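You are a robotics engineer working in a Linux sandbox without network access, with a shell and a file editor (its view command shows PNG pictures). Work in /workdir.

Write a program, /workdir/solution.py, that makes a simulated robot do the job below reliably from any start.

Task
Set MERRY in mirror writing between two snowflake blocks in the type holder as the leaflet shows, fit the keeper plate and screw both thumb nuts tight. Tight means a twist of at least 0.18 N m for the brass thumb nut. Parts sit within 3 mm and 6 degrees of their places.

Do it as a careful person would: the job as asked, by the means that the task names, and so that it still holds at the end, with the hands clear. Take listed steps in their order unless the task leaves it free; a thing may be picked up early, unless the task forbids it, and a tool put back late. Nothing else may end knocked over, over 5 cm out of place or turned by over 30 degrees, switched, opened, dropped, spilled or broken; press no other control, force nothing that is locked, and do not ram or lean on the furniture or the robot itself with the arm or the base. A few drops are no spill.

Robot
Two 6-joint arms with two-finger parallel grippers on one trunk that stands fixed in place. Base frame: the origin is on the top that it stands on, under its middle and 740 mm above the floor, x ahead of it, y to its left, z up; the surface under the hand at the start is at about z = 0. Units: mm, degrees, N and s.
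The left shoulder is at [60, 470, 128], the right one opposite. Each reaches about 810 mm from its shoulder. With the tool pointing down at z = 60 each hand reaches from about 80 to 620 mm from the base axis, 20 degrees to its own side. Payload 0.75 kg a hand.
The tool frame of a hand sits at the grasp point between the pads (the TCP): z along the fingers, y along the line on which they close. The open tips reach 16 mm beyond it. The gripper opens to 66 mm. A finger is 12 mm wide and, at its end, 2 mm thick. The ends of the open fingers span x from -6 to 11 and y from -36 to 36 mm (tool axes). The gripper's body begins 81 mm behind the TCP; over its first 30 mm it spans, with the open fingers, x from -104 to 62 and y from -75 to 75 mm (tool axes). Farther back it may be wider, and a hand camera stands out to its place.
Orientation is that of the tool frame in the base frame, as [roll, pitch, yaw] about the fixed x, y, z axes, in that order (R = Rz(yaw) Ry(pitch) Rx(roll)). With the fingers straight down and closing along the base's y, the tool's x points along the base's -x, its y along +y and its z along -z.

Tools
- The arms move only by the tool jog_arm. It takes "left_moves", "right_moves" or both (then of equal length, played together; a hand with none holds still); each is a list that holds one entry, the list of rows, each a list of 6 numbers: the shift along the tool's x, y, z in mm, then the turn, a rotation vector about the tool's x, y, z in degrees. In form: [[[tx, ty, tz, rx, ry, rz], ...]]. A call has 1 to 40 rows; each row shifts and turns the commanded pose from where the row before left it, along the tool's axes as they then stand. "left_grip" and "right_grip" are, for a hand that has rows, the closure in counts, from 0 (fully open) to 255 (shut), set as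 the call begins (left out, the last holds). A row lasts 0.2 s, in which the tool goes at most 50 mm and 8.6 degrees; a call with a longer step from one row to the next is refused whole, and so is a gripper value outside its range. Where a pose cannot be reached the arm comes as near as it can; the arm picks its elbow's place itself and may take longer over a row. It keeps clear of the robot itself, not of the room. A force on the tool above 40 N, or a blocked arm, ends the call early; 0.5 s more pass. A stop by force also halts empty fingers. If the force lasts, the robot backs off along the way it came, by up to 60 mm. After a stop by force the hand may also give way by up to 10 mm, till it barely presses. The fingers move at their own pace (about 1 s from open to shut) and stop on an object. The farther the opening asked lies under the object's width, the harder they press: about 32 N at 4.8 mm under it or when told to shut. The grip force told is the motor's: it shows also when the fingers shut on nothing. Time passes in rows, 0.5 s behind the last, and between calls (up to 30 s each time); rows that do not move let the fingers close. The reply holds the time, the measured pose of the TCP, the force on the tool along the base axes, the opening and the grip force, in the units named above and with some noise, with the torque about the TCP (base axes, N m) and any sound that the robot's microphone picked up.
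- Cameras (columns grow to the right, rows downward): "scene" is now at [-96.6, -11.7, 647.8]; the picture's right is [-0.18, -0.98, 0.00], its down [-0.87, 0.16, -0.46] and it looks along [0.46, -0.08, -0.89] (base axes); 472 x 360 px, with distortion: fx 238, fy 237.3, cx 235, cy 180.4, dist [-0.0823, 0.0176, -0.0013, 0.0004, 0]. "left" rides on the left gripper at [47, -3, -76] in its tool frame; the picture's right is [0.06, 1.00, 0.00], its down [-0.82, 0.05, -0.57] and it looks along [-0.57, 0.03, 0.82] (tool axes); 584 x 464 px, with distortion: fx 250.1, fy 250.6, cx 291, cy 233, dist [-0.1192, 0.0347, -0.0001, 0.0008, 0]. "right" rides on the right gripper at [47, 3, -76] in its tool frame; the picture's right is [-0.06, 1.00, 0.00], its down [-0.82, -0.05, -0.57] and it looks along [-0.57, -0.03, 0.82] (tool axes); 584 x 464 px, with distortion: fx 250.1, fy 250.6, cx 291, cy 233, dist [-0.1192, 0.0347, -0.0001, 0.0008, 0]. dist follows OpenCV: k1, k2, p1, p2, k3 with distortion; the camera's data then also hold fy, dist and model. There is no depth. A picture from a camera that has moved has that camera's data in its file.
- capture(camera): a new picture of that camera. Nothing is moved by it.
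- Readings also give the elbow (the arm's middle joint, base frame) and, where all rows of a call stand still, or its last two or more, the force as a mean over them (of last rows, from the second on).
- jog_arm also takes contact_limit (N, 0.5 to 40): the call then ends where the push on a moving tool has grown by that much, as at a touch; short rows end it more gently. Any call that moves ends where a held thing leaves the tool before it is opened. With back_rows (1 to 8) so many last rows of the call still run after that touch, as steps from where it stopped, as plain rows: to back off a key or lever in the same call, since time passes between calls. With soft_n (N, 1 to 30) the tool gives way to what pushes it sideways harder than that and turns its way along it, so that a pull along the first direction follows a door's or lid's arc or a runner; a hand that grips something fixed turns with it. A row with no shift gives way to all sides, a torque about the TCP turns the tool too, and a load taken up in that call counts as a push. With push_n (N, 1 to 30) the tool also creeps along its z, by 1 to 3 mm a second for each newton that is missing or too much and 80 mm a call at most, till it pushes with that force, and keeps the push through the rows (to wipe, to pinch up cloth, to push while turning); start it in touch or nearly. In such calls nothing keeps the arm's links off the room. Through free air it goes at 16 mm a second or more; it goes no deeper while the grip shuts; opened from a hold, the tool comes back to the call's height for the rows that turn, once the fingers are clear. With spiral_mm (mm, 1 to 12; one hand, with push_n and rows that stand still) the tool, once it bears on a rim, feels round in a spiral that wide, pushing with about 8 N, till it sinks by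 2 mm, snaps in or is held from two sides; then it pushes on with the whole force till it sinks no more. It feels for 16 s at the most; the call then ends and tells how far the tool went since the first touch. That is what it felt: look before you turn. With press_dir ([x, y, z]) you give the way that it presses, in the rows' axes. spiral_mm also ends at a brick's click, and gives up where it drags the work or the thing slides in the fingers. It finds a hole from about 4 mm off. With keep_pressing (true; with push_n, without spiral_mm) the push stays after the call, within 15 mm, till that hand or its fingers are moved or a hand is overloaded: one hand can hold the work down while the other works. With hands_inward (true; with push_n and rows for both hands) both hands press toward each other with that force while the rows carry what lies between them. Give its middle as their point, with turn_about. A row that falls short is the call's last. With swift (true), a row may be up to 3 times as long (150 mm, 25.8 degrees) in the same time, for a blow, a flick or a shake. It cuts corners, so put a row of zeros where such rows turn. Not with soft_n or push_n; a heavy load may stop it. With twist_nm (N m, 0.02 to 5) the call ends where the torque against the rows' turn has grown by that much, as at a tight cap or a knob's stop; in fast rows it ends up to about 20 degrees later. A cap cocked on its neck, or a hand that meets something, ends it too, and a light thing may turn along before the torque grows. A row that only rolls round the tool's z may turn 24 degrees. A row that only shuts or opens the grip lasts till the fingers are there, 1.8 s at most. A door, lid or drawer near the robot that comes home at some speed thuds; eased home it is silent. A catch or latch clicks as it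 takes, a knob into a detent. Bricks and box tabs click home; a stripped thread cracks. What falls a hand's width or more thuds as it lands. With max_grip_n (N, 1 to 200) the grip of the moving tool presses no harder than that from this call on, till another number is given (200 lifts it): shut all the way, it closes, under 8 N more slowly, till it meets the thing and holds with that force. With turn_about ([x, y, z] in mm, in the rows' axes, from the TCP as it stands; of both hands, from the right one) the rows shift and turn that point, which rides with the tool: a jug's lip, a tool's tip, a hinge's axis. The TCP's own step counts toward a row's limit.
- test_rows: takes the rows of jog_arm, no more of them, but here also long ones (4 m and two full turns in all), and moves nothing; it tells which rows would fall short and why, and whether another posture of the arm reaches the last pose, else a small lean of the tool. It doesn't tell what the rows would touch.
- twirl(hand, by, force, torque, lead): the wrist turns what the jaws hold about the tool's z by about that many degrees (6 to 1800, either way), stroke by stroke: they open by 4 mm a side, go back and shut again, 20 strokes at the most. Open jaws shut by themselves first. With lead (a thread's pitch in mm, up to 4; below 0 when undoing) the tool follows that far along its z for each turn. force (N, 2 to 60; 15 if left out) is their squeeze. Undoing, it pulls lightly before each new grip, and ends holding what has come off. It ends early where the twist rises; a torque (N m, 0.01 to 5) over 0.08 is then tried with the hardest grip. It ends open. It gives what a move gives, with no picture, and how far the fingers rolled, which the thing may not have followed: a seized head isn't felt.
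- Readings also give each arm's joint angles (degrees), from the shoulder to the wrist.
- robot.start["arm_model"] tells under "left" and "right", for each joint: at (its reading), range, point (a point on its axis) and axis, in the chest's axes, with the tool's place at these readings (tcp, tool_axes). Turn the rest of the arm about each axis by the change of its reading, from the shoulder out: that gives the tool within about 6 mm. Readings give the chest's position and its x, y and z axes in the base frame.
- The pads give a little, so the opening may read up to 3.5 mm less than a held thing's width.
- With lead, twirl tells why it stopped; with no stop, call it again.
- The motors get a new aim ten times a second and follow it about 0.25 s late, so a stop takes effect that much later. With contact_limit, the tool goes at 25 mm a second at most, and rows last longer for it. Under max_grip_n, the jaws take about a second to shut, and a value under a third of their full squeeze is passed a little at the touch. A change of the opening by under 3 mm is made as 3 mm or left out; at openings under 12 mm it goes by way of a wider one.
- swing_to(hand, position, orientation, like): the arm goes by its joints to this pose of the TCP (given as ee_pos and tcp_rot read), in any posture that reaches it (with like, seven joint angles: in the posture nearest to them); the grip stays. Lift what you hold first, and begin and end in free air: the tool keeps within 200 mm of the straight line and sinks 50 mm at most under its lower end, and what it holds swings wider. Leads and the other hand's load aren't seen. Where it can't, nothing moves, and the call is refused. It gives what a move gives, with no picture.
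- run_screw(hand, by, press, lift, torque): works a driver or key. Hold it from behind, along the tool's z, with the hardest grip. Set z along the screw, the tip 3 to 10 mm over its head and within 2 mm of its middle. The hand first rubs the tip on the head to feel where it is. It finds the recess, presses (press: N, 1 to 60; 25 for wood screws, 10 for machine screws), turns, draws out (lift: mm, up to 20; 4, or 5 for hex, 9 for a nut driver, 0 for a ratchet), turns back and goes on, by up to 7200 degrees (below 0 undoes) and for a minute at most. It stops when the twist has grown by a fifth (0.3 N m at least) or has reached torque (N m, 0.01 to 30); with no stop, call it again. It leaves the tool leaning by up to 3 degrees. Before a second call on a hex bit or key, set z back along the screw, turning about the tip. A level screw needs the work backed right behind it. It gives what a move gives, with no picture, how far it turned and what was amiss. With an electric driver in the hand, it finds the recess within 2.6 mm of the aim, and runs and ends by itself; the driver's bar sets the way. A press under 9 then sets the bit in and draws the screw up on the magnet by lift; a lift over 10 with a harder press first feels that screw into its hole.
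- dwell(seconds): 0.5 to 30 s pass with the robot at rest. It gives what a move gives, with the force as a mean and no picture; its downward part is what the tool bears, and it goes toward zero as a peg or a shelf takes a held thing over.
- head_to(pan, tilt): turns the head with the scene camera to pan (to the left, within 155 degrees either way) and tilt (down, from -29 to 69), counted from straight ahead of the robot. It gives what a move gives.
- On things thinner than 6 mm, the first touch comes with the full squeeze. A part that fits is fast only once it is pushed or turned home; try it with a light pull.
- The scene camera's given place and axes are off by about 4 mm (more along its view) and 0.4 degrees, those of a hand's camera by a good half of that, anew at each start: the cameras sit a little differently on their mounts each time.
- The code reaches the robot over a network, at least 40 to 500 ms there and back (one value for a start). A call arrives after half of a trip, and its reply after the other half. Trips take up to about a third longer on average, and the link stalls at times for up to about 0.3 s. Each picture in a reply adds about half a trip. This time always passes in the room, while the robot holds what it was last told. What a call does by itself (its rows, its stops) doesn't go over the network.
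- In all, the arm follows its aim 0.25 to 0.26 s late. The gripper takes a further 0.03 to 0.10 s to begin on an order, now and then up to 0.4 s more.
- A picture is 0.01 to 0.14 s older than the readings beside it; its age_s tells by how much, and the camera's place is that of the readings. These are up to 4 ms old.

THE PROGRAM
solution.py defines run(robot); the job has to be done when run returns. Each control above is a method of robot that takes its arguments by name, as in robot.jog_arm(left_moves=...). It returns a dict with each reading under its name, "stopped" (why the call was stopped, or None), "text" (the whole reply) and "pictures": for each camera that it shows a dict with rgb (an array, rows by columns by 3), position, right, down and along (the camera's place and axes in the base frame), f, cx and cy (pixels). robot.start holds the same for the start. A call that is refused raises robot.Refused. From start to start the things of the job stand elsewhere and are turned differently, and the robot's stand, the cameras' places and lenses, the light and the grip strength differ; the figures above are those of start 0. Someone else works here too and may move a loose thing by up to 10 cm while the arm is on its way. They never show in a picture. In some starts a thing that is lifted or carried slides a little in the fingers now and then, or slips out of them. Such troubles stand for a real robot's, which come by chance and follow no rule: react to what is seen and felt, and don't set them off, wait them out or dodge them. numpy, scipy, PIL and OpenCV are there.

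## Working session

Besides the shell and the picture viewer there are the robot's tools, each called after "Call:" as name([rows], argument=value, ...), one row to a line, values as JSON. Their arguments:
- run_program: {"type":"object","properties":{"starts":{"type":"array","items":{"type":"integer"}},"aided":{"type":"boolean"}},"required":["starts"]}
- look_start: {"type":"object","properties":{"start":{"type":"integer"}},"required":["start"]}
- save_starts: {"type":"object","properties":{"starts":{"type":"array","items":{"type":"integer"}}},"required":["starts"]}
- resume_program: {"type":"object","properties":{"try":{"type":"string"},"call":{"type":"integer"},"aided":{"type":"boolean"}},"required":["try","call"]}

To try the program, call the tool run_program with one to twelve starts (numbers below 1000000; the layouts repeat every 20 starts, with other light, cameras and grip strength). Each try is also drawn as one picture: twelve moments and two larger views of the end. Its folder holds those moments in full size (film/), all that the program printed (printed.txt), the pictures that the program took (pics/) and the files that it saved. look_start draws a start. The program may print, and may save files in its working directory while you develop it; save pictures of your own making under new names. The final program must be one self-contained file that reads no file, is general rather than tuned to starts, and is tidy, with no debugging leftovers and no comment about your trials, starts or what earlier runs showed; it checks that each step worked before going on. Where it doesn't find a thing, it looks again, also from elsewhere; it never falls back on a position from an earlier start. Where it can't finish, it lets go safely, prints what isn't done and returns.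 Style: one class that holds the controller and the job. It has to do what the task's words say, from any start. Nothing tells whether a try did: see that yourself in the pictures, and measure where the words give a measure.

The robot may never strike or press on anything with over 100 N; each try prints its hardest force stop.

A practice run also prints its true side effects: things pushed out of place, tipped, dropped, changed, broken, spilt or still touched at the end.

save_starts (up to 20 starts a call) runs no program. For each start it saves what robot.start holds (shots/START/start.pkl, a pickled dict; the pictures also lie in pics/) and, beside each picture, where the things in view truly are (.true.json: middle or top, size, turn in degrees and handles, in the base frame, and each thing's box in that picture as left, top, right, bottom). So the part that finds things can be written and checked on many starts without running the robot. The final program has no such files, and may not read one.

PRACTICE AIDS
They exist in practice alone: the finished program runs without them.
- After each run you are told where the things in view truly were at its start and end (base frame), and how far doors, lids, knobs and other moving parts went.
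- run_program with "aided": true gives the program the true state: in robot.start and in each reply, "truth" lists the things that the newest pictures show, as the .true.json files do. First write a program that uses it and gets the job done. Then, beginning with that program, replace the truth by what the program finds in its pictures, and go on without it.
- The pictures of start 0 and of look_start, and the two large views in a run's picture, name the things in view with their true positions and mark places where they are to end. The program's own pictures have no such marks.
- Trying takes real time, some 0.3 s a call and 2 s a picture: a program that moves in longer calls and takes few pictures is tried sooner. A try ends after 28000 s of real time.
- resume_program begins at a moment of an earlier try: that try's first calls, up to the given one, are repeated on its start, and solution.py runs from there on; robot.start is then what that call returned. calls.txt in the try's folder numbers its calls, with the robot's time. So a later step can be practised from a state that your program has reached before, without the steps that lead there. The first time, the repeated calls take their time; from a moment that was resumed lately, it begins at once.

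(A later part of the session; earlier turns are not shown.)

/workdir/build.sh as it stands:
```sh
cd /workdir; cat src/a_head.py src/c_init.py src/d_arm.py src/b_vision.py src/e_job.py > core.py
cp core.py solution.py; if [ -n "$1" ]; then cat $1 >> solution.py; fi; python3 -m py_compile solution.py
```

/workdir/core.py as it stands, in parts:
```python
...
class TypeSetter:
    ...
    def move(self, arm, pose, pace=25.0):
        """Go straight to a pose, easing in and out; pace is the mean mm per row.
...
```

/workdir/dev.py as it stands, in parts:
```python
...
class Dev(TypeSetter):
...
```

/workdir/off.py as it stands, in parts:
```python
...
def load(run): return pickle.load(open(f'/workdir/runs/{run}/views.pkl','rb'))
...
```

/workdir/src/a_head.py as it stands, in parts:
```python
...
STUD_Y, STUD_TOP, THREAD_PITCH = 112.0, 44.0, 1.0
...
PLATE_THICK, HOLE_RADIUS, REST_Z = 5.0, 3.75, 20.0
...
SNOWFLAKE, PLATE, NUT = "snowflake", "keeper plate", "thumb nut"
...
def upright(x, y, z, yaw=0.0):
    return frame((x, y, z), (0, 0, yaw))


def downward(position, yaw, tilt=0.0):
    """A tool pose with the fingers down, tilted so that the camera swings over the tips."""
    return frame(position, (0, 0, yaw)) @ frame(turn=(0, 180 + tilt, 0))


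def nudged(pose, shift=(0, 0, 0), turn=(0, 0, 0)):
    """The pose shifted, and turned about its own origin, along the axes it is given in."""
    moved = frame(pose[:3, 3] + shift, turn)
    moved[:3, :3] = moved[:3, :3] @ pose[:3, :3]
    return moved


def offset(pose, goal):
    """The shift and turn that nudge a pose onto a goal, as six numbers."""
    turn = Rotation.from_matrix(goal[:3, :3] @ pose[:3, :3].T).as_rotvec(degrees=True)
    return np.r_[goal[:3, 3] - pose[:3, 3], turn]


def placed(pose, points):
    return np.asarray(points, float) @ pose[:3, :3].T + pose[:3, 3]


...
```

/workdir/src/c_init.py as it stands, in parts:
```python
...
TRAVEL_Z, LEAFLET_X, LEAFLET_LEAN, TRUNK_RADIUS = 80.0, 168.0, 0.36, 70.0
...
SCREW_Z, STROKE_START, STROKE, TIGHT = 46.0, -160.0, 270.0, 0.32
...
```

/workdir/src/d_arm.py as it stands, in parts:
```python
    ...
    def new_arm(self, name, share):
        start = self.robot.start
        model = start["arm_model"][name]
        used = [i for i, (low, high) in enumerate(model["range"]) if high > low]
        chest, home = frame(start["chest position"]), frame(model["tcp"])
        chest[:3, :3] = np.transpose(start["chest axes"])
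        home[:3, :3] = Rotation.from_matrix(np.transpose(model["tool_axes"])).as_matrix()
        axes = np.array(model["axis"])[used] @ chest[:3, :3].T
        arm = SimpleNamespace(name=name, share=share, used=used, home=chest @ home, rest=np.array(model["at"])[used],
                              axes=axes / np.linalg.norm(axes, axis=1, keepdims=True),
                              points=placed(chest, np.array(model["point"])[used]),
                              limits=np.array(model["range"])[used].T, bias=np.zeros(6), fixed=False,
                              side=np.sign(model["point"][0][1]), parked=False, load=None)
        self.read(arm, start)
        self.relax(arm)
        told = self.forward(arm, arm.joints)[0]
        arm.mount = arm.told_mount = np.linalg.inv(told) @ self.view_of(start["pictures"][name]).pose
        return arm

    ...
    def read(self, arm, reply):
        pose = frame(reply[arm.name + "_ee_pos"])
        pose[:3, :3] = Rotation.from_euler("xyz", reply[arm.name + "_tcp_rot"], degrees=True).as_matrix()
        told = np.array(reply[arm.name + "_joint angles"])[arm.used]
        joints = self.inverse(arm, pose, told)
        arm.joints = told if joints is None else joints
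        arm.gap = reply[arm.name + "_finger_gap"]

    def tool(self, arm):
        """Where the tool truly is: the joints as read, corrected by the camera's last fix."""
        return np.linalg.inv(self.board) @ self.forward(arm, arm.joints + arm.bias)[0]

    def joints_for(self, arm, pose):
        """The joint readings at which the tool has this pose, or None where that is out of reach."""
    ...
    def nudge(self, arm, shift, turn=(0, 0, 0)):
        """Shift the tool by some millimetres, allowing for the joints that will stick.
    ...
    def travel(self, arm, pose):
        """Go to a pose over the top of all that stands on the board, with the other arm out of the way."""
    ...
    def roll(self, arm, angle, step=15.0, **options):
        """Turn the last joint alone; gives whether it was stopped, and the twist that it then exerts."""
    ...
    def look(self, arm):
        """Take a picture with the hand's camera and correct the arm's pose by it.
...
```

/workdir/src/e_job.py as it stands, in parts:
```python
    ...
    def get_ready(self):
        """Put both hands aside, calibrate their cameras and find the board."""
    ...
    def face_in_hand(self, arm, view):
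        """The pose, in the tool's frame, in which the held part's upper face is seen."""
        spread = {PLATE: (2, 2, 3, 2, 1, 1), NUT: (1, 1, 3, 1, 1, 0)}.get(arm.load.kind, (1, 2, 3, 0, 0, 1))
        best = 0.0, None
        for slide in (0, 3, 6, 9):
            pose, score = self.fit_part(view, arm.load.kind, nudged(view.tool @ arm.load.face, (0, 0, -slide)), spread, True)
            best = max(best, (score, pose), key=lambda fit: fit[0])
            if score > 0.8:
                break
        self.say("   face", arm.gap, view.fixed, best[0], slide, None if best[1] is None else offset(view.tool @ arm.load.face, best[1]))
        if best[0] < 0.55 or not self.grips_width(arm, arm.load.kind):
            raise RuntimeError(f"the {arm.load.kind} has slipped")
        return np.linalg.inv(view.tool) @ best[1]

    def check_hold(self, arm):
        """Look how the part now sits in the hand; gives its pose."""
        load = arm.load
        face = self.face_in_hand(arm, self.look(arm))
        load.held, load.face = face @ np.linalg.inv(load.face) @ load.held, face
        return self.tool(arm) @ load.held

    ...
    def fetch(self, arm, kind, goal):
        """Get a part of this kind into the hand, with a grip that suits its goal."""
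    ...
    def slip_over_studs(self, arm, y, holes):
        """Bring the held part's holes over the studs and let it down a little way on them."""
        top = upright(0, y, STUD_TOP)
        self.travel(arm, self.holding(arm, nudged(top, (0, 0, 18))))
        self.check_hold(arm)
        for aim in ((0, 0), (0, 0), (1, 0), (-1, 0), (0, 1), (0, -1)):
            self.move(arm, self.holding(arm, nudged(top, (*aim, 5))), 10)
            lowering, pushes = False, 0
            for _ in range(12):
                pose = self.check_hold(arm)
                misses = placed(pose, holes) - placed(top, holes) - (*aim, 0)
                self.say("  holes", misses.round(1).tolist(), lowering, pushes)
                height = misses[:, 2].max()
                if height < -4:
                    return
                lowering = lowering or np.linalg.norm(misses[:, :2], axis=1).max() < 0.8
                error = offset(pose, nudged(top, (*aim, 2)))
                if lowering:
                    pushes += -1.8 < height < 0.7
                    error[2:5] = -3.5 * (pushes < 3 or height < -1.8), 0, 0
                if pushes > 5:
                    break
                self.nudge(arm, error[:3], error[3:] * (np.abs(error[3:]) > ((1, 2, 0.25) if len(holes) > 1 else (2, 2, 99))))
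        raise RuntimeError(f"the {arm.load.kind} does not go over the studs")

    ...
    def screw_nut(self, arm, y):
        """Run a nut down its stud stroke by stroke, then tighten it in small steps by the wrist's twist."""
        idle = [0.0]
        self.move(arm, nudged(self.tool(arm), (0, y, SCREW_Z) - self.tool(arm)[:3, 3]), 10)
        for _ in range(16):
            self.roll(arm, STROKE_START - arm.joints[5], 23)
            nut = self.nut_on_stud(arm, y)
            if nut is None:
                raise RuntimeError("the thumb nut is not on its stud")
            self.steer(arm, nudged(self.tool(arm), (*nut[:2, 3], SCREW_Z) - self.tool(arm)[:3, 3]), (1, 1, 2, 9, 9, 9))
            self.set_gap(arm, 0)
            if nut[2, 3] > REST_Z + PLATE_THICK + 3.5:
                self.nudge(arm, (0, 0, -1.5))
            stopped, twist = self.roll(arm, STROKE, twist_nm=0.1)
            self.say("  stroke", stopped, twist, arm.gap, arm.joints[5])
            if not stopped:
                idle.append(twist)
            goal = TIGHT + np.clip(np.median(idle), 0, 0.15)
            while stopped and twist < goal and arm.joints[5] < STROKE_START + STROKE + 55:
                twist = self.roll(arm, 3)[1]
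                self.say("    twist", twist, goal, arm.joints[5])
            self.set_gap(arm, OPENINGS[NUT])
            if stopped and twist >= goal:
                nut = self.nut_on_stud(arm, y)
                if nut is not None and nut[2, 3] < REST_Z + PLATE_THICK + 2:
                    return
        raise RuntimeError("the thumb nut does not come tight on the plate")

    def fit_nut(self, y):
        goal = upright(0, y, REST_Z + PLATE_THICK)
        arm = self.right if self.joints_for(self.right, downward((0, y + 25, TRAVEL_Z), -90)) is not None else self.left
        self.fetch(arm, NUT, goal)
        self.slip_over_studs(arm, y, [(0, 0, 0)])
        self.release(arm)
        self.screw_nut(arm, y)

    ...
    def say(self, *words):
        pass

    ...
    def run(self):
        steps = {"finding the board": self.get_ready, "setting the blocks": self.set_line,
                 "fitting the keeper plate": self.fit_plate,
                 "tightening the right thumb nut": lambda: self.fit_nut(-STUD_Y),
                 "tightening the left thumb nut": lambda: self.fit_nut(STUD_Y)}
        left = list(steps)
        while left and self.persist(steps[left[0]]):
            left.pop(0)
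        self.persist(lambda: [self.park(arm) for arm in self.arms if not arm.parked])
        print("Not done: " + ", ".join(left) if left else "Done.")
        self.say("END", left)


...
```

```bash
cd /workdir && n=$(grep -n "release" runs/017_start10/out.txt | head -1 | cut -d: -f1); sed -n "$((n-14)),\$p" runs/017_start10/out.txt | grep -v "face" | cut -c1-190 | head -120
```

```text
[233 v58] LOOK 59 [-9.8 -4.1 -1.1 -3.1 -0.6  4.3] (array([12, 13]), array([1234. , 1144.2])) 1 [238.4 -59.1   2.8] (np.int64(87), (0.9887005649717514), (0.5070549051826538))
[242 v62] grip keeper plate 47.30 True 0.98 [-0.1  0.   1.   0.1 -0.1  0.3]
[248 v64]   holes [[0.1, 0.9, 5.0], [-0.6, 0.9, 6.1]] False 0
[250 v65]   holes [[-0.0, 0.4, 0.9], [-0.7, 0.4, 2.6]] False 0
[252 v66]   holes [[0.1, -0.0, 0.5], [-0.6, -0.0, 2.0]] False 0
[254 v67]   holes [[0.6, 0.4, -1.8], [-0.4, 0.4, -0.1]] True 0
[256 v68]   holes [[0.0, -1.1, -6.8], [0.4, -1.1, -6.3]] True 1
[257 v68]   release [ 0.5 -1.9 32.5 -0.4  0.4 -0.1]
[261 v69] plate 0.89 [ 0.5 -0.8  0.2  0.2  0.9  0. ]
[272 v73] grip thumb nut 27.00 True 0.90 [-0.1  0.2  0.9 -0.2 -0.1 -0.1]
[277 v75]   holes [[-0.4, -0.9, 3.9]] False 0
[279 v76]   holes [[-0.6, -0.7, 2.0]] False 0
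[281 v77]   holes [[-0.6, -0.7, 1.6]] False 0
[283 v78]   holes [[-0.6, -0.5, 1.8]] False 0
[285 v79]   holes [[-0.0, 0.4, -0.6]] True 0
[287 v80]   holes [[0.4, 1.0, -5.1]] True 1
[291 v81]   nut True 0.86 [  -0.5 -112.5   29.6] tool [  -1.6 -113.1   45.4]
[296 v81]   stroke False 0.05 26.80 109.68
[299 v82]   nut True 0.81 [  -0.5 -112.3   29. ] tool [   1.2 -109.9   46.4]
[303 v82]   stroke False 0.11 26.50 109.75
[306 v83]   nut True 0.73 [  -0.9 -112.3   28.3] tool [   0.5 -111.4   46.7]
[311 v83]   stroke False 0.04 25.20 110.36
[314 v84]   nut True 0.73 [  -1.  -112.6   27.3] tool [  -1.4 -110.4   48.2]
[319 v84]   stroke False 0.12 25.20 109.48
[322 v85]   nut True 0.78 [  -1.  -112.6   26.5] tool [  -2.1 -110.5   47.2]
[329 v85]   stroke False 0.00 25.20 109.32
[332 v86]   nut True 0.85 [  -0.6 -112.4   26.2] tool [   0.9 -110.5   48.6]
[339 v86]   stroke False -0.02 25.20 109.98
[342 v87]   nut True 0.81 [  -0.9 -112.6   25.2] tool [  -1.1 -110.4   47. ]
[346 v87]   stroke False 0.09 25.20 109.78
[349 v88]   nut True 0.80 [  -0.7 -112.5   25. ] tool [  -0.4 -111.1   47.6]
[356 v88]   stroke False 0.08 25.20 109.39
[359 v89]   nut True 0.79 [  -0.9 -112.5   23.8] tool [  -0.5 -110.8   47.1]
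[364 v89]   stroke True -0.20 25.20 -69.66
[365 v89]     twist 0.24 0.37 -68.76
[366 v89]     twist 0.21 0.37 -65.31
[367 v89]     twist 0.32 0.37 -62.71
[368 v89]     twist 0.29 0.37 -59.81
[369 v89]     twist 0.37 0.37 -57.28
[371 v90]   nut True 0.82 [  -0.4 -112.4   24.8] tool [  -0.2 -111.7   46.6]
[382 v93] grip thumb nut 27.00 True 0.82 [-0.2  0.2  0.5 -0.1  0.   0.1]
[387 v95]   holes [[-0.2, -0.9, 3.3]] False 0
[389 v96]   holes [[0.5, -0.2, 3.5]] False 0
[391 v97]   holes [[0.6, -0.8, -0.7]] True 0
[393 v98]   holes [[0.8, -0.3, -3.1]] True 1
[395 v99]   holes [[1.0, 0.2, -3.5]] True 1
[397 v100]   holes [[1.0, 0.3, -3.8]] True 1
[399 v101]   holes [[0.9, 0.4, -3.8]] True 1
[401 v102]   holes [[0.7, 0.4, -4.1]] True 1
[404 v102] !! jog_arm ['stops so far: 1, the hardest at 44 N', 'stopped in row 8 (right hand): the force on the tool passed its limit at 44 N (the readings are from after the stop); the comm
[405 v103]   nut True 0.38 [  0.3 112.2  23.6] tool [-37.  113.   35.8]
[405 v103] TROUBLE the thumb nut is not on its stud
[424 v111] shift thumb nut left [ 10.6 147.1   8.    0.    0.    0. ] [-80. 100.]
[433 v114] grip thumb nut 25.20 True 0.50 [-0.6 -0.5 -1.2  0.4  0.9 -0.4]
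[433 v114] TROUBLE the fingers have missed the thumb nut
[455 v122] shift thumb nut left [ 15.8 149.5   8.    0.    0.    0. ] [-80. 110.]
[460 v124] TROUBLE the thumb nut is no longer where it was seen
[479 v132] shift thumb nut left [ 16.8 151.7   8.    0.    0.    0. ] [-80. 100.]
[482 v133] TROUBLE the thumb nut is no longer where it was seen
[500 v141] shift thumb nut left [ 14.  147.5   8.    0.    0.    0. ] [-80. 110.]
[503 v142] TROUBLE the thumb nut is no longer where it was seen
[522 v150] shift thumb nut left [ 14.5 147.6   8.    0.    0.    0. ] [-80. 100.]
[531 v153] grip thumb nut 25.20 True 0.28 [-2.1 -0.2 -2.5  0.4  0.4 -0.5]
[531 v153] TROUBLE the fingers have missed the thumb nut
[551 v161] shift thumb nut left [ 19.3 149.8   8.    0.    0.    0. ] [-80. 110.]
[560 v164] grip thumb nut 25.00 True 0.53 [-0.2 -1.2 -0.6  0.2  0.4  0.2]
[560 v164] TROUBLE the fingers have missed the thumb nut
[580 v172] shift thumb nut left [ 20.2 148.3   8.    0.    0.    0. ] [-80. 110.]
[585 v174] TROUBLE the thumb nut is no longer where it was seen
[587 v174] END ['tightening the left thumb nut']
```

```bash
cd /workdir && n=$(grep -n "shift thumb" runs/017_start1/out.txt | head -1 | cut -d: -f1); sed -n "$((n-3)),\$p" runs/017_start1/out.txt | cut -c1-190 | head -40; grep "line\|slid\|seen" runs/017_start1/out.txt | cut -c1-260
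```

```text
[331 v83]     twist 0.31 0.37 -74.65
[332 v83]     twist 0.37 0.37 -72.04
[334 v84]   nut True 0.80 [  -0.4 -112.8   24.9] tool [  -1.5 -110.8   45.7]
[335 v84] shift thumb nut right [ -40.  -214.9    8.     0.     0.     0. ] [-80. -60.]
[345 v87] grip thumb nut 27.00 True 0.79 [-0.1  0.6  1.2 -0.1 -0.1 -0.2]
[345 v87]    face 27.00 True 0.80 0 [ 0.   0.1  0.   0.4 -0.  -0. ]
[349 v88]    face 27.00 True 0.81 0 [-0.1 -0.3 -1.   0.5  0.2  0. ]
[363 v91] grip thumb nut 27.00 True 0.82 [-0.2 -0.1  0.7 -0.6 -0.2  0. ]
[363 v91]    face 27.00 True 0.80 6 [-0.1 -0.   0.   0.   0.6  0. ]
[366 v92]    face 27.00 True 0.76 9 [-0.1  0.3 -0.4  0.2  0.3 -0. ]
[368 v93]    face 27.00 True 0.77 9 [ 0.   0.3 -0.3  0.5 -0.1 -0. ]
[368 v93]   holes [[-0.3, -0.3, 7.5]] False 0
[370 v94]    face 27.00 True 0.77 9 [-0.1  0.2 -0.3  0.2  0.3 -0. ]
[370 v94]   holes [[-0.9, 0.6, 3.2]] True 0
[372 v95]    face 27.00 True 0.70 9 [ 0.  -0.2  0.3 -0.3 -0.2  0. ]
[372 v95]   holes [[-0.4, 0.6, -1.0]] True 0
[374 v96]    face 27.00 True 0.86 0 [ 0.2 -0.5  0.5 -0.7 -1.4 -0. ]
[374 v96]   holes [[0.4, -0.2, -4.1]] True 1
[377 v96] !! jog_arm []
[378 v97]   nut True 0.81 [ -0.3 111.7  30.6] tool [  1.1 111.5  47.3]
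[387 v97]   stroke False 0.00 25.10 -93.34
[390 v98]   nut True 0.79 [ -0.5 111.4  29.3] tool [ -4.8 107.3  44.3]
[399 v98] !! jog_arm []
[399 v98]   stroke False 0.03 0.00 -175.04
[401 v98] !! jog_arm []
[402 v99]   nut True 0.92 [ -0.3 111.5  30.1] tool [ 53.1 108.6  49. ]
[403 v99] !! jog_arm []
[404 v99] !! jog_arm []
[405 v99] !! jog_arm []
[406 v99] !! jog_arm []
[407 v99] !! jog_arm []
[408 v99] !! jog_arm []
[411 v99] !! jog_arm []
[411 v99]   stroke False 0.02 0.00 -175.57
[413 v99] !! jog_arm []
[414 v100]   nut True 0.00 [  0. 112.  25.] tool [ 64.  158.6  42.4]
[414 v100] TROUBLE the thumb nut is not on its stud
[414 v100] TROUBLE the left arm cannot reach [ 64. 159.  80.]
[414 v100] TROUBLE the left arm cannot reach [ 64. 159.  80.]
[414 v100] TROUBLE the left arm cannot reach [ 64. 159.  80.]
[8 v0] line True []
[30 v7]   seen [-0.3  2.3  2.1  0.  -1.7  0. ]
[32 v7]   slid [-0.1  0.1  1.   0.  -1.6 -0. ]
[36 v8] line True [('sn', (0.95), -0.5, -66.5, 179.9)]
[56 v14]   seen [-0.3  2.   2.3 -0.  -1.7  0.1]
[57 v14]   slid [-0.3  0.2  2.1 -0.  -1.6  0.1]
[61 v15] line True [('sn', (0.95), -0.5, -66.6, -179.9), ('M', (0.97), -0.5, -44.6, 0.1)]
[83 v21]   seen [-0.5  1.6  3.2 -0.1 -1.6 -0. ]
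[84 v21]   slid [-0.4 -0.1  1.5 -0.2 -1.5 -0.1]
[88 v22] line True [('sn', (0.95), -0.5, -66.6, -179.9), ('M', (0.97), -0.5, -44.6, -0.1), ('E', (0.98), -0.4, -22.9, 0.2)]
[111 v28]   seen [-0.2  1.   3.2 -0.8 -1.9  0.4]
[112 v28]   slid [ 0.1 -0.1  1.8 -0.8 -1.7  0.3]
[116 v29] line True [('sn', (0.95), -0.5, -66.6, 180.0), ('M', (0.97), -0.5, -44.7, -0.0), ('E', (0.97), -0.3, -23.1, 0.0), ('R', (0.98), -0.3, -0.7, 0.4)]
[144 v39]   seen [-0.2  2.1  2.5  0.  -1.6 -0.1]
[146 v39]   slid [-0.2  0.3  0.6  0.  -1.4 -0. ]
[150 v40] line True [('sn', (0.95), -0.6, -66.6, -179.9), ('M', (0.98), -0.5, -44.7, -0.1), ('E', (0.98), -0.4, -23.1, 0.0), ('R', (0.97), -0.3, -1.0, 0.5), ('R', (0.97), -0.3, 20.9, 0.2)]
[170 v46]   seen [-0.4  2.1  2.4 -0.2 -1.4 -0. ]
[171 v46]   slid [-0.2  0.   1.1 -0.2 -1.3 -0.1]
[175 v47] line True [('sn', (0.96), -0.5, -66.6, -180.0), ('M', (0.97), -0.5, -44.7, 0.1), ('E', (0.98), -0.4, -23.1, -0.2), ('R', (0.97), -0.3, -1.0, 0.4), ('R', (0.97), -0.3, 20.8, 0.2), ('Y', (0.96), -0.4, 42.7, 0.2)]
[195 v53]   seen [-0.3 -0.8  2.7 -0.1 -1.4 -0.5]
[199 v53]   slid [-0.5 -0.7  0.9 -0.3 -0.9 -0.4]
[203 v54] line True [('sn', (0.95), -0.5, -66.6, -179.8), ('M', (0.97), -0.5, -44.8, 0.1), ('E', (0.98), -0.4, -23.1, 0.1), ('R', (0.98), -0.3, -1.1, 0.1), ('R', (0.98), -0.3, 20.7, 0.1), ('Y', (0.98), -0.4, 42.6, -0.2), ('sn', (0.89), -0.6, 65.0, 179.7)]
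```

```bash
cd /workdir && python3 - <<'EOF'
p='src/d_arm.py'; s=open(p).read()
s=s.replace("parked=False, load=None)","parked=False, load=None,\n                              spin=np.sign(axes[5] @ (chest @ home)[:3, 2]))")
open(p,'w').write(s)
p='src/e_job.py'; s=open(p).read()
s=s.replace("STROKE_START - arm.joints[5], 23)","STROKE_START - arm.spin * arm.joints[5], 23)")
s=s.replace("and arm.joints[5] < STROKE_START","and arm.spin * arm.joints[5] < STROKE_START")
s=s.replace("(1, 1, 2, 9, 9, 9))","(1.3, 1.3, 2, 9, 9, 9))")
s=s.replace('''    def fit_nut(self, y):
        goal = upright(0, y, REST_Z + PLATE_THICK)
        arm = self.right if self.joints_for(self.right, downward((0, y + 25, TRAVEL_Z), -90)) is not None else self.left
        self.fetch(arm, NUT, goal)
''','''    def fit_nut(self, arm):
        y = arm.side * STUD_Y
        self.fetch(arm, NUT, upright(0, y, REST_Z + PLATE_THICK))
''')
s=s.replace("self.fit_nut(-STUD_Y)","self.fit_nut(self.right)").replace("self.fit_nut(STUD_Y)","self.fit_nut(self.left)")
a=s.index("            lowering, pushes = False, 0"); b=s.index("        raise RuntimeError(f\"the {arm.load.kind} does not go over the studs\")")
s=s[:a]+'''            lowering, stalls, height = False, 0, np.inf
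            for _ in range(12):
                pose = self.check_hold(arm)
                misses = placed(pose, holes) - placed(top, holes) - (*aim, 0)
                stalls = stalls + 1 if lowering and misses[:, 2].max() > height - 1 else 0
                height = misses[:, 2].max()
                self.say("  holes", misses.round(1).tolist(), lowering, stalls)
                if height < -4:
                    return
                if stalls > 4:
                    break
                lowering = lowering or np.linalg.norm(misses[:, :2], axis=1).max() < 0.8
                error = offset(pose, nudged(top, (*aim, 2)))
                if lowering:
                    error[2:5] = -3.5 * (stalls < 2), 0, 0
                self.nudge(arm, error[:3], error[3:] * (np.abs(error[3:]) > ((1, 2, 0.25) if len(holes) > 1 else (2, 2, 99))))
'''+s[b:]
s=s.replace('''        best = 0.0, None
        for slide in (0, 3, 6, 9):''','''        best = 0.0, None
        for slide in (0, 3, 6, 9):''').replace("            if score > 0.8:\n                break","            if score > 0.75:\n                break")
open(p,'w').write(s)
EOF
cat > x2.py <<'EOF'


def exp(self):
    self.get_ready()
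    for arm, y in ((self.right, 112), (self.right, -112), (self.left, 112)):
        self.travel(arm, downward((0, y, 100), arm.side * 90))
        self.look(arm)
        self.travel(arm, downward((0, y, 75), arm.side * 90))
        self.say(arm.name, y, arm.joints, arm.spin)
        angle = STROKE_START - arm.spin * arm.joints[5]
        n = int(abs(angle) / 23) + 1
        r = self.robot.test_rows(**{arm.name + "_moves": [[[0, 0, 0, 0, 0, angle / n]] * n + [[0, 0, 0, 0, 0, 15]] * 22]})
        self.say({k: v for k, v in r.items() if k != "pictures"})
        for k in range(n):
            self.roll(arm, angle / n, 24)
            self.say("   ", arm.joints, self.tool(arm)[:3, 3])


Dev.run = exp
EOF
cat dev.py x2.py > tmp/d.py && sh build.sh tmp/d.py
```

```text
(no output)
```

Call:
run_program(starts=[10], aided=true)

```text
start 10: the program ran to its end; ended at 113 s after 52 calls; force stops 0; side effects: none; picture: runs/018_start10/film.png
truly, at the start (base frame, mm): snowflake type block middle [288.0, 148.0, 20.0], turned -90.0 degrees; letter m type block middle [164.0, 200.0, 20.0], turned -90.0 degrees; letter e type block middle [342.0, 212.0, 20.0], turned 127.0 degrees; letter r type block middle [164.0, 96.0, 20.0], turned -90.0 degrees; letter r type block middle [350.0, 148.0, 20.0], turned -90.0 degrees; letter y type block middle [226.0, 200.0, 20.0], turned -90.0 degrees; snowflake type block middle [164.0, 148.0, 20.0], turned -90.0 degrees; keeper plate middle [355.0, -100.0, 23.0], turned -90.0 degrees; brass thumb nut middle [280.0, -275.0, 16.0], turned -90.0 degrees; brass thumb nut middle [210.0, -275.0, 16.0], turned -90.0 degrees; leaflet middle [526.0, -99.0, 133.0], turned -86.0 degrees; iron type holder middle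 [250.0, -60.0, 26.0], turned -90.0 degrees; type project board middle [250.0, -60.0, 10.0], turned -90.0 degrees; letter n type block middle [288.0, 200.0, 20.0], turned -90.0 degrees; letter l type block middle [226.0, 148.0, 20.0], turned -90.0 degrees
truly, at the end (base frame, mm): snowflake type block middle [288.0, 148.0, 20.0], turned -90.0 degrees; letter m type block middle [164.0, 200.0, 20.0], turned -90.0 degrees; letter e type block middle [342.0, 212.0, 20.0], turned 127.0 degrees; letter r type block middle [164.0, 96.0, 20.0], turned -90.0 degrees; letter r type block middle [350.0, 148.0, 20.0], turned -90.0 degrees; letter y type block middle [226.0, 200.0, 20.0], turned -90.0 degrees; snowflake type block middle [164.0, 148.0, 20.0], turned -90.0 degrees; keeper plate middle [355.0, -100.0, 23.0], turned -90.0 degrees; brass thumb nut middle [280.0, -275.0, 16.0], turned -90.0 degrees; brass thumb nut middle [210.0, -275.0, 16.0], turned -90.0 degrees; letter l type block middle [226.0, 148.0, 20.0], turned -90.0 degrees; iron type holder middle [250.0, -60.0, 26.0], turned -90.0 degrees; type project board middle [250.0, -60.0, 10.0], turned -90.0 degrees; letter n type block middle [288.0, 200.0, 20.0], turned -90.0 degrees; leaflet middle [526.0, -99.0, 133.0], turned -86.0 degrees; tin middle [125.0, -655.0, 12.0], turned -90.0 degrees
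```

```bash
cd /workdir && cut -c1-600 runs/018_start10/out.txt | head -60
```

```text
[8 v-1] LOOK 0 [-5.3 -2.7 -0.2 -2.9 -1.6  3.3] (array([7, 6]), array([2201.8, 2135.3])) 1 [238.4 -60.6  -0.3] (np.int64(68), (1.0), (0.3356712110201545))
[9 v0] right 112 [ 70.   44.3  50.6   2.4  82.9 163.1] 1.00
[10 v0] {'stopped': None, 'text': 'every row is in reach', 'every row is in reach': '', 'truth': [{'name': 'snowflake type block', 'centre': [288.0, 148.0, 20.0], 'size': [22.0, 30.0, 23.0], 'yaw': -90.0, 'tilt': 0, 'foot_top_z': [8.0, 31.0]}, {'name': 'letter m type block', 'centre': [164.0, 200.0, 20.0], 'size': [22.0, 30.0, 23.0], 'yaw': -90.0, 'tilt': 0, 'foot_top_z': [8.0, 31.0]}, {'name': 'letter e type block', 'centre': [342.0, 212.0, 20.0], 'size': [22.0, 30.0, 23.0], 'yaw': 127.0, 'tilt': 0, 'foot_top_z': [8.0, 31.0]}, {'name': 'letter r type block', 'centre': [164.0, 96.0, 20.0], 'si
[11 v0]     [ 69.8  44.1  51.2   2.7  82.5 141.6] [ -1.3 112.   73.9]
[12 v0]     [ 69.8  44.   51.3   2.8  82.4 120.1] [ -1.4 111.9  74.3]
[13 v0]     [69.8 44.1 51.   2.7 82.5 98.9] [ -1.3 112.4  74.9]
[14 v0]     [69.8 43.9 51.2  2.8 82.5 76.9] [ -1.3 111.8  75.6]
[15 v0]     [69.8 43.8 51.1  2.8 82.6 55.2] [ -1.3 112.   76.7]
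[16 v0]     [69.8 43.8 51.   2.8 82.7 33.9] [ -1.3 112.2  77.3]
[17 v0]     [69.8 43.7 51.2  2.8 82.4 12.5] [ -1.2 112.4  77.3]
[18 v0]     [69.8 43.7 51.2  2.7 82.6 -9.1] [ -1.3 112.2  77.6]
[19 v0]     [ 69.8  43.7  51.1   2.7  82.5 -30.7] [ -0.9 112.4  78.1]
[20 v0]     [ 69.8  43.7  51.    2.7  82.7 -52.3] [ -1.  112.   78.6]
[21 v0]     [ 69.8  43.6  51.1   2.7  82.7 -73.7] [ -1.2 112.2  79.3]
[22 v0]     [ 69.8  43.6  50.8   2.6  82.8 -95.3] [ -0.7 112.4  80.8]
[23 v0]     [  69.8   43.6   50.8    2.6   82.7 -117.1] [ -0.5 113.   81.1]
[24 v0]     [  69.8   43.5   51.4    2.6   82.1 -138.2] [ -0.7 112.5  78.2]
[25 v0]     [  69.9   43.5   51.     2.6   82.8 -159.9] [ -1.4 112.   80.6]
[29 v1] right -112 [ 57.7   4.6 114.5   2.5  58.6 151. ] 1.00
[30 v1] {'stopped': None, 'text': 'every row is in reach', 'every row is in reach': '', 'truth': [{'name': 'snowflake type block', 'centre': [288.0, 148.0, 20.0], 'size': [22.0, 30.0, 23.0], 'yaw': -90.0, 'tilt': 0, 'foot_top_z': [8.0, 31.0]}, {'name': 'letter m type block', 'centre': [164.0, 200.0, 20.0], 'size': [22.0, 30.0, 23.0], 'yaw': -90.0, 'tilt': 0, 'foot_top_z': [8.0, 31.0]}, {'name': 'letter e type block', 'centre': [342.0, 212.0, 20.0], 'size': [22.0, 30.0, 23.0], 'yaw': 127.0, 'tilt': 0, 'foot_top_z': [8.0, 31.0]}, {'name': 'letter r type block', 'centre': [164.0, 96.0, 20.0], 'si
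[31 v1]     [ 57.6   4.8 114.6   2.6  58.5 129.1] [  -1.6 -113.4   73.9]
[32 v1]     [ 57.5   4.9 114.6   2.5  58.5 106.7] [  -0.8 -113.7   73.7]
[33 v1]     [ 57.4   4.9 114.6   2.6  58.5  84.5] [  -0.8 -113.8   73.5]
[34 v1]     [ 57.5   4.9 114.6   2.7  58.5  62.2] [  -1.1 -113.7   73.3]
[35 v1]     [ 57.4   4.9 114.7   2.6  58.4  40. ] [  -0.9 -113.8   73. ]
[36 v1]     [ 57.4   5.  114.6   2.7  58.5  18.1] [  -0.9 -113.8   72.8]
[37 v1]     [ 57.4   5.  114.7   2.6  58.4  -4.1] [  -0.8 -114.    72.5]
[38 v1]     [ 57.4   5.  114.7   2.6  58.6 -26.6] [  -0.9 -114.6   72.6]
[39 v1]     [ 57.4   5.  114.7   2.4  58.6 -48.3] [  -0.6 -114.7   72.6]
[40 v1]     [ 57.4   5.  114.6   2.5  58.7 -71. ] [  -0.9 -115.1   72.5]
[41 v1]     [ 57.4   5.  114.6   2.5  58.6 -93.1] [  -0.9 -114.7   72.5]
[42 v1]     [  57.4    5.1  114.5    2.5   58.7 -115.1] [  -0.7 -114.5   72.5]
[43 v1]     [  57.4    5.1  114.6    2.5   58.5 -137.3] [  -0.4 -114.3   72.4]
[44 v1]     [  57.4    5.2  114.5    2.3   58.5 -159.7] [  -0.2 -114.2   72.1]
[49 v1] LOOK 2 [-4.   6.5  2.7  2.4 -0.1  1.8] (array([13, 12]), array([1674.5, 1573.4])) 1 [240.3 -61.3  -0.3] (np.int64(63), (1.0), (0.3607606682018643))
[50 v2] left 112 [ 66.2  23.7  87.1   1.3  67.  154.4] -1.00
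[51 v2] {'stopped': None, 'text': 'every row is in reach', 'every row is in reach': '', 'truth': [{'name': 'snowflake type block', 'centre': [288.0, 148.0, 20.0], 'size': [22.0, 30.0, 23.0], 'yaw': -90.0, 'tilt': 0, 'foot_top_z': [8.0, 31.0]}, {'name': 'letter m type block', 'centre': [164.0, 200.0, 20.0], 'size': [22.0, 30.0, 23.0], 'yaw': -90.0, 'tilt': 0, 'foot_top_z': [8.0, 31.0]}, {'name': 'letter e type block', 'centre': [342.0, 212.0, 20.0], 'size': [22.0, 30.0, 23.0], 'yaw': 127.0, 'tilt': 0, 'foot_top_z': [8.0, 31.0]}, {'name': 'letter r type block', 'centre': [164.0, 96.0, 20.0], 'si
[52 v2]     [ 66.3  23.8  87.1   1.2  66.9 159.8] [ -0.3 111.3  74.3]
```

```bash
cd /workdir && python3 - <<'EOF'
p='src/e_job.py'; s=open(p).read()
s=s.replace('''        self.move(arm, nudged(self.tool(arm), (0, y, SCREW_Z) - self.tool(arm)[:3, 3]), 10)
''','')
open(p,'w').write(s)
EOF
sh build.sh dev.py
cat > sm.sh <<'EOF'
#!/bin/sh
# short summary of runs: sm.sh 019
for d in /workdir/runs/$1_start*; do echo "== $d"; grep -h "TROUBLE\|!!\|END\|NOFIX\|Traceback\|Error" $d/out.txt | cut -c1-${2:-170} | head -${3:-14}; done
EOF
chmod +x sm.sh
```

```text
(no output)
```

Call:
run_program(starts=[20,21,22,23,24,25], aided=true)

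```text
start 20: the program ran to its end; ended at 765 s after 487 calls; force stops 0; side effects: none; picture: runs/019_start20/film.png
truly, at the start (base frame, mm): snowflake type block middle [283.0, 135.0, 20.0], turned -105.0 degrees; letter m type block middle [164.0, 200.0, 20.0], turned -90.0 degrees; letter e type block middle [350.0, 200.0, 20.0], turned -90.0 degrees; letter r type block middle [181.0, 101.0, 20.0], turned -117.0 degrees; letter r type block middle [350.0, 148.0, 20.0], turned -90.0 degrees; letter y type block middle [226.0, 200.0, 20.0], turned -90.0 degrees; snowflake type block middle [164.0, 148.0, 20.0], turned -90.0 degrees; keeper plate middle [355.0, -100.0, 23.0], turned -90.0 degrees; brass thumb nut middle [280.0, -275.0, 16.0], turned -90.0 degrees; brass thumb nut middle [223.0, -258.0, 16.0], turned -101.0 degrees; letter n type block middle [288.0, 200.0, 20.0], turned -90.0 degrees; letter l type block middle [226.0, 148.0, 20.0], turned -90.0 degrees; iron type holder middle [250.0, -60.0, 26.0], turned -90.0 degrees; type project board middle [250.0, -60.0, 10.0], turned -90.0 degrees; leaflet middle [531.0, -83.0, 133.0], turned -91.0 degrees
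truly, at the end (base frame, mm): snowflake type block middle [249.0, -127.0, 25.0], turned -90.0 degrees; letter m type block middle [249.0, -106.0, 25.0], turned -90.0 degrees; letter e type block middle [249.0, -84.0, 25.0], turned -90.0 degrees; letter r type block middle [249.0, -40.0, 25.0], turned -90.0 degrees; letter r type block middle [249.0, -62.0, 25.0], turned -90.0 degrees; letter y type block middle [249.0, -18.0, 25.0], turned -90.0 degrees; snowflake type block middle [249.0, 4.0, 25.0], turned -90.0 degrees; keeper plate middle [250.0, -61.0, 22.0], turned -90.0 degrees; brass thumb nut middle [249.0, 51.0, 32.0], turned -129.0 degrees; brass thumb nut middle [248.0, -173.0, 32.0], turned 168.0 degrees; letter n type block middle [288.0, 199.0, 20.0], turned -90.0 degrees; tin middle [125.0, -655.0, 12.0], turned -90.0 degrees; letter l type block middle [226.0, 147.0, 20.0], turned -90.0 degrees; iron type holder middle [249.0, -61.0, 26.0], turned -90.0 degrees; type project board middle [249.0, -61.0, 10.0], turned -90.0 degrees
Trouble: the thumb nut is no longer where it was seen
Trouble: the fingers have missed the thumb nut
Done.

start 21: the program ran to its end; ended at 713 s after 491 calls; force stops 0; side effects: none; picture: runs/019_start21/film.png
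truly, at the start (base frame, mm): snowflake type block middle [388.0, 198.0, 20.0], turned -90.0 degrees; letter m type block middle [264.0, 250.0, 20.0], turned -90.0 degrees; letter e type block middle [435.0, 257.0, 20.0], turned -13.0 degrees; letter r type block middle [264.0, 146.0, 20.0], turned -90.0 degrees; letter r type block middle [450.0, 198.0, 20.0], turned -90.0 degrees; letter y type block middle [326.0, 250.0, 20.0], turned -90.0 degrees; snowflake type block middle [264.0, 198.0, 20.0], turned -90.0 degrees; keeper plate middle [455.0, -50.0, 23.0], turned -90.0 degrees; brass thumb nut middle [380.0, -225.0, 16.0], turned -90.0 degrees; brass thumb nut middle [310.0, -225.0, 16.0], turned -90.0 degrees; letter l type block middle [326.0, 198.0, 20.0], turned -90.0 degrees; letter n type block middle [388.0, 250.0, 20.0], turned -90.0 degrees; tin middle [225.0, -605.0, 12.0], turned -90.0 degrees; iron type holder middle [350.0, -10.0, 26.0], turned -90.0 degrees; type project board middle [350.0, -10.0, 10.0], turned -90.0 degrees; snowman middle [130.0, -600.0, 31.0], turned -90.0 degrees
truly, at the end (base frame, mm): snowflake type block middle [349.0, -76.0, 25.0], turned -90.0 degrees; letter m type block middle [349.0, -54.0, 25.0], turned -90.0 degrees; letter e type block middle [349.0, -32.0, 25.0], turned -90.0 degrees; letter r type block middle [349.0, 11.0, 25.0], turned -90.0 degrees; letter r type block middle [349.0, -10.0, 25.0], turned -90.0 degrees; letter y type block middle [349.0, 33.0, 25.0], turned -90.0 degrees; snowflake type block middle [349.0, 55.0, 25.0], turned -90.0 degrees; keeper plate middle [350.0, -10.0, 22.0], turned -90.0 degrees; brass thumb nut middle [349.0, -121.0, 32.0], turned -168.0 degrees; brass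 thumb nut middle [349.0, 103.0, 32.0], turned -123.0 degrees; tin middle [225.0, -605.0, 12.0], turned -90.0 degrees; letter n type block middle [387.0, 250.0, 20.0], turned -90.0 degrees; snowman middle [130.0, -600.0, 31.0], turned -90.0 degrees; letter l type block middle [325.0, 198.0, 20.0], turned -90.0 degrees; cube middle [35.0, -605.0, 18.0], turned -78.0 degrees
Done.

start 22: the program ran to its end; ended at 868 s after 588 calls; force stops 0; side effects: none; picture: runs/019_start22/film.png
truly, at the start (base frame, mm): snowflake type block middle [291.0, 158.0, 20.0], turned -131.0 degrees; letter m type block middle [176.0, 214.0, 20.0], turned 123.0 degrees; letter e type block middle [350.0, 200.0, 20.0], turned -90.0 degrees; letter r type block middle [164.0, 96.0, 20.0], turned -90.0 degrees; letter r type block middle [350.0, 148.0, 20.0], turned -90.0 degrees; letter y type block middle [226.0, 200.0, 20.0], turned -90.0 degrees; snowflake type block middle [178.0, 142.0, 20.0], turned 17.0 degrees; keeper plate middle [355.0, -100.0, 23.0], turned -90.0 degrees; brass thumb nut middle [280.0, -275.0, 16.0], turned -90.0 degrees; brass thumb nut middle [210.0, -275.0, 16.0], turned -90.0 degrees; letter n type block middle [288.0, 200.0, 20.0], turned -90.0 degrees; leaflet middle [519.0, 9.0, 133.0], turned -88.0 degrees; iron type holder middle [250.0, -60.0, 26.0], turned -90.0 degrees; type project board middle [250.0, -60.0, 10.0], turned -90.0 degrees; letter l type block middle [226.0, 148.0, 20.0], turned -90.0 degrees
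truly, at the end (base frame, mm): snowflake type block middle [250.0, 5.0, 25.0], turned -90.0 degrees; letter m type block middle [249.0, -104.0, 25.0], turned -90.0 degrees; letter e type block middle [249.0, -82.0, 25.0], turned -90.0 degrees; letter r type block middle [249.0, -60.0, 25.0], turned -90.0 degrees; letter r type block middle [250.0, -38.0, 25.0], turned -90.0 degrees; letter y type block middle [250.0, -16.0, 25.0], turned -90.0 degrees; snowflake type block middle [249.0, -125.0, 25.0], turned 90.0 degrees; keeper plate middle [250.0, -59.0, 22.0], turned -90.0 degrees; brass thumb nut middle [249.0, -171.0, 32.0], turned -178.0 degrees; brass thumb nut middle [249.0, 53.0, 32.0], turned -101.0 degrees; letter n type block middle [288.0, 200.0, 20.0], turned -90.0 degrees; tin middle [125.0, -655.0, 12.0], turned -90.0 degrees; letter l type block middle [226.0, 148.0, 20.0], turned -90.0 degrees; snowman middle [30.0, -650.0, 31.0], turned -90.0 degrees; iron type holder middle [249.0, -59.0, 26.0], turned -90.0 degrees; type project board middle [250.0, -60.0, 10.0], turned -90.0 degrees
Trouble: the M does not go into the holder
Done.

start 23: the program ran to its end; ended at 585 s after 386 calls; force stops 0; side effects: none; picture: runs/019_start23/film.png
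truly, at the start (base frame, mm): snowflake type block middle [288.0, 148.0, 20.0], turned -90.0 degrees; letter m type block middle [164.0, 200.0, 20.0], turned -90.0 degrees; letter e type block middle [350.0, 200.0, 20.0], turned -90.0 degrees; letter r type block middle [164.0, 96.0, 20.0], turned -90.0 degrees; letter r type block middle [350.0, 148.0, 20.0], turned -90.0 degrees; letter y type block middle [215.0, 202.0, 20.0], turned 28.0 degrees; snowflake type block middle [164.0, 148.0, 20.0], turned -90.0 degrees; keeper plate middle [355.0, -100.0, 23.0], turned -90.0 degrees; brass thumb nut middle [280.0, -275.0, 16.0], turned -90.0 degrees; brass thumb nut middle [210.0, -275.0, 16.0], turned -90.0 degrees; leaflet middle [515.0, -108.0, 133.0], turned -89.0 degrees; iron type holder middle [250.0, -60.0, 26.0], turned -90.0 degrees; type project board middle [250.0, -60.0, 10.0], turned -90.0 degrees; letter n type block middle [288.0, 200.0, 20.0], turned -90.0 degrees; letter l type block middle [226.0, 148.0, 20.0], turned -90.0 degrees
truly, at the end (base frame, mm): snowflake type block middle [249.0, -127.0, 25.0], turned -90.0 degrees; letter m type block middle [249.0, -105.0, 26.0], turned -90.0 degrees; letter e type block middle [249.0, -83.0, 26.0], turned -90.0 degrees; letter y type block middle [250.0, -18.0, 26.0], turned -90.0 degrees; keeper plate middle [249.0, -60.0, 22.0], turned -90.0 degrees; brass thumb nut middle [249.0, -172.0, 32.0], turned -178.0 degrees; brass thumb nut middle [160.0, -110.0, 16.0], turned -90.0 degrees; iron type holder middle [249.0, -60.0, 26.0], turned -90.0 degrees; type project board middle [250.0, -60.0, 10.0], turned -90.0 degrees; letter l type block middle [226.0, 148.0, 20.0], turned -90.0 degrees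; tin middle [125.0, -655.0, 12.0], turned -90.0 degrees; letter n type block middle [288.0, 200.0, 20.0], turned -90.0 degrees; leaflet middle [515.0, -108.0, 133.0], turned -89.0 degrees; snowman middle [30.0, -650.0, 31.0], turned -90.0 degrees
Trouble: something is in the way beside the thumb nut
Trouble: the left arm cannot reach [-86. -46.  80.]
Trouble: the left arm cannot reach [-86. -46.  80.]
Trouble: the left arm cannot reach [-86. -46.  80.]
Trouble: the left arm cannot reach [-86. -46.  80.]
Trouble: the left arm cannot reach [-86. -46.  80.]
Trouble: the left arm cannot reach [-86. -46.  80.]
Trouble: the left arm cannot reach [-86. -46.  80.]
Trouble: the left arm cannot reach [-86. -46.  80.]
Trouble: the left arm cannot reach [-86. -46.  80.]
Trouble: the left arm cannot reach [-86. -46.  80.]
Trouble: the left arm cannot reach [-86. -46.  80.]
Trouble: the left arm cannot reach [-86. -46.  80.]
Trouble: the left arm cannot reach [-86. -46.  80.]
Trouble: the left arm cannot reach [-86. -46.  80.]
Trouble: the left arm cannot reach [-86. -46.  80.]
Not done: tightening the left thumb nut

start 24: the program ran to its end; ended at 758 s after 480 calls; force stops 0; side effects: none; picture: runs/019_start24/film.png
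truly, at the start (base frame, mm): snowflake type block middle [288.0, 148.0, 20.0], turned -90.0 degrees; letter m type block middle [164.0, 200.0, 20.0], turned -90.0 degrees; letter e type block middle [350.0, 200.0, 20.0], turned -90.0 degrees; letter r type block middle [164.0, 96.0, 20.0], turned -90.0 degrees; letter r type block middle [350.0, 148.0, 20.0], turned -90.0 degrees; letter y type block middle [226.0, 200.0, 20.0], turned -90.0 degrees; snowflake type block middle [173.0, 161.0, 20.0], turned 108.0 degrees; keeper plate middle [355.0, -100.0, 23.0], turned -90.0 degrees; brass thumb nut middle [280.0, -275.0, 16.0], turned -90.0 degrees; brass thumb nut middle [191.0, -295.0, 16.0], turned -122.0 degrees; leaflet middle [526.0, -132.0, 133.0], turned -89.0 degrees; iron type holder middle [250.0, -60.0, 26.0], turned -90.0 degrees; type project board middle [250.0, -60.0, 10.0], turned -90.0 degrees; letter n type block middle [288.0, 200.0, 20.0], turned -90.0 degrees; letter l type block middle [226.0, 148.0, 20.0], turned -90.0 degrees
truly, at the end (base frame, mm): snowflake type block middle [249.0, -126.0, 25.0], turned -90.0 degrees; letter m type block middle [249.0, -104.0, 25.0], turned -90.0 degrees; letter e type block middle [249.0, -82.0, 25.0], turned -90.0 degrees; letter r type block middle [249.0, -39.0, 25.0], turned -90.0 degrees; letter r type block middle [249.0, -61.0, 25.0], turned -90.0 degrees; letter y type block middle [250.0, -17.0, 25.0], turned -90.0 degrees; snowflake type block middle [250.0, 5.0, 25.0], turned 90.0 degrees; keeper plate middle [250.0, -59.0, 22.0], turned -90.0 degrees; brass thumb nut middle [249.0, -172.0, 32.0], turned -174.0 degrees; brass thumb nut middle [249.0, 52.0, 32.0], turned -123.0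 degrees; letter n type block middle [288.0, 200.0, 20.0], turned -90.0 degrees; tin middle [125.0, -655.0, 12.0], turned -90.0 degrees; letter l type block middle [226.0, 148.0, 20.0], turned -90.0 degrees; snowman middle [30.0, -650.0, 31.0], turned -90.0 degrees; leaflet middle [526.0, -132.0, 133.0], turned -89.0 degrees; iron type holder middle [249.0, -60.0, 26.0], turned -90.0 degrees
Done.

start 25: the program ran to its end; ended at 839 s after 472 calls; force stops 0; side effects: none; picture: runs/019_start25/film.png
truly, at the start (base frame, mm): snowflake type block middle [288.0, 148.0, 20.0], turned -90.0 degrees; letter m type block middle [164.0, 200.0, 20.0], turned -90.0 degrees; letter e type block middle [350.0, 200.0, 20.0], turned -90.0 degrees; letter r type block middle [164.0, 96.0, 20.0], turned -90.0 degrees; letter r type block middle [350.0, 148.0, 20.0], turned -90.0 degrees; letter y type block middle [226.0, 200.0, 20.0], turned -90.0 degrees; snowflake type block middle [164.0, 148.0, 20.0], turned -90.0 degrees; keeper plate middle [355.0, -100.0, 23.0], turned -90.0 degrees; brass thumb nut middle [280.0, -275.0, 16.0], turned -90.0 degrees; brass thumb nut middle [210.0, -275.0, 16.0], turned -90.0 degrees; iron type holder middle [250.0, -60.0, 26.0], turned -90.0 degrees; type project board middle [250.0, -60.0, 10.0], turned -90.0 degrees; letter n type block middle [288.0, 200.0, 20.0], turned -90.0 degrees; letter l type block middle [226.0, 148.0, 20.0], turned -90.0 degrees; leaflet middle [524.0, 16.0, 133.0], turned -91.0 degrees
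truly, at the end (base frame, mm): snowflake type block middle [249.0, -126.0, 25.0], turned -90.0 degrees; letter m type block middle [249.0, -104.0, 25.0], turned -90.0 degrees; letter e type block middle [249.0, -82.0, 25.0], turned -90.0 degrees; letter r type block middle [249.0, -39.0, 25.0], turned -90.0 degrees; letter r type block middle [249.0, -61.0, 25.0], turned -90.0 degrees; letter y type block middle [249.0, -17.0, 25.0], turned -90.0 degrees; snowflake type block middle [249.0, 5.0, 25.0], turned -90.0 degrees; keeper plate middle [250.0, -60.0, 22.0], turned -90.0 degrees; brass thumb nut middle [249.0, -172.0, 32.0], turned -168.0 degrees; brass thumb nut middle [249.0, 52.0, 32.0], turned -124.0 degrees; letter n type block middle [287.0, 200.0, 20.0], turned -90.0 degrees; tin middle [125.0, -655.0, 12.0], turned -90.0 degrees; letter l type block middle [225.0, 148.0, 20.0], turned -90.0 degrees; snowman middle [30.0, -650.0, 31.0], turned -90.0 degrees; iron type holder middle [249.0, -60.0, 26.0], turned -90.0 degrees; type project board middle [249.0, -60.0, 10.0], turned -90.0 degrees
Done.
```

```bash
cd /workdir; ./sm.sh 019
```

```text
== /workdir/runs/019_start20
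[341 v89] TROUBLE the thumb nut is no longer where it was seen
[351 v92] TROUBLE the fingers have missed the thumb nut
[487 v122] END []
== /workdir/runs/019_start21
[491 v111] END []
== /workdir/runs/019_start22
[110 v24] TROUBLE the M does not go into the holder
[588 v137] END []
== /workdir/runs/019_start23
[386 v93] TROUBLE something is in the way beside the thumb nut
[386 v93] TROUBLE the left arm cannot reach [-86. -46.  80.]
[386 v93] TROUBLE the left arm cannot reach [-86. -46.  80.]
[386 v93] TROUBLE the left arm cannot reach [-86. -46.  80.]
[386 v93] TROUBLE the left arm cannot reach [-86. -46.  80.]
[386 v93] TROUBLE the left arm cannot reach [-86. -46.  80.]
[386 v93] TROUBLE the left arm cannot reach [-86. -46.  80.]
[386 v93] TROUBLE the left arm cannot reach [-86. -46.  80.]
[386 v93] TROUBLE the left arm cannot reach [-86. -46.  80.]
[386 v93] TROUBLE the left arm cannot reach [-86. -46.  80.]
[386 v93] TROUBLE the left arm cannot reach [-86. -46.  80.]
[386 v93] TROUBLE the left arm cannot reach [-86. -46.  80.]
[386 v93] TROUBLE the left arm cannot reach [-86. -46.  80.]
[386 v93] TROUBLE the left arm cannot reach [-86. -46.  80.]
== /workdir/runs/019_start24
[480 v109] END []
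== /workdir/runs/019_start25
[472 v116] END []
```

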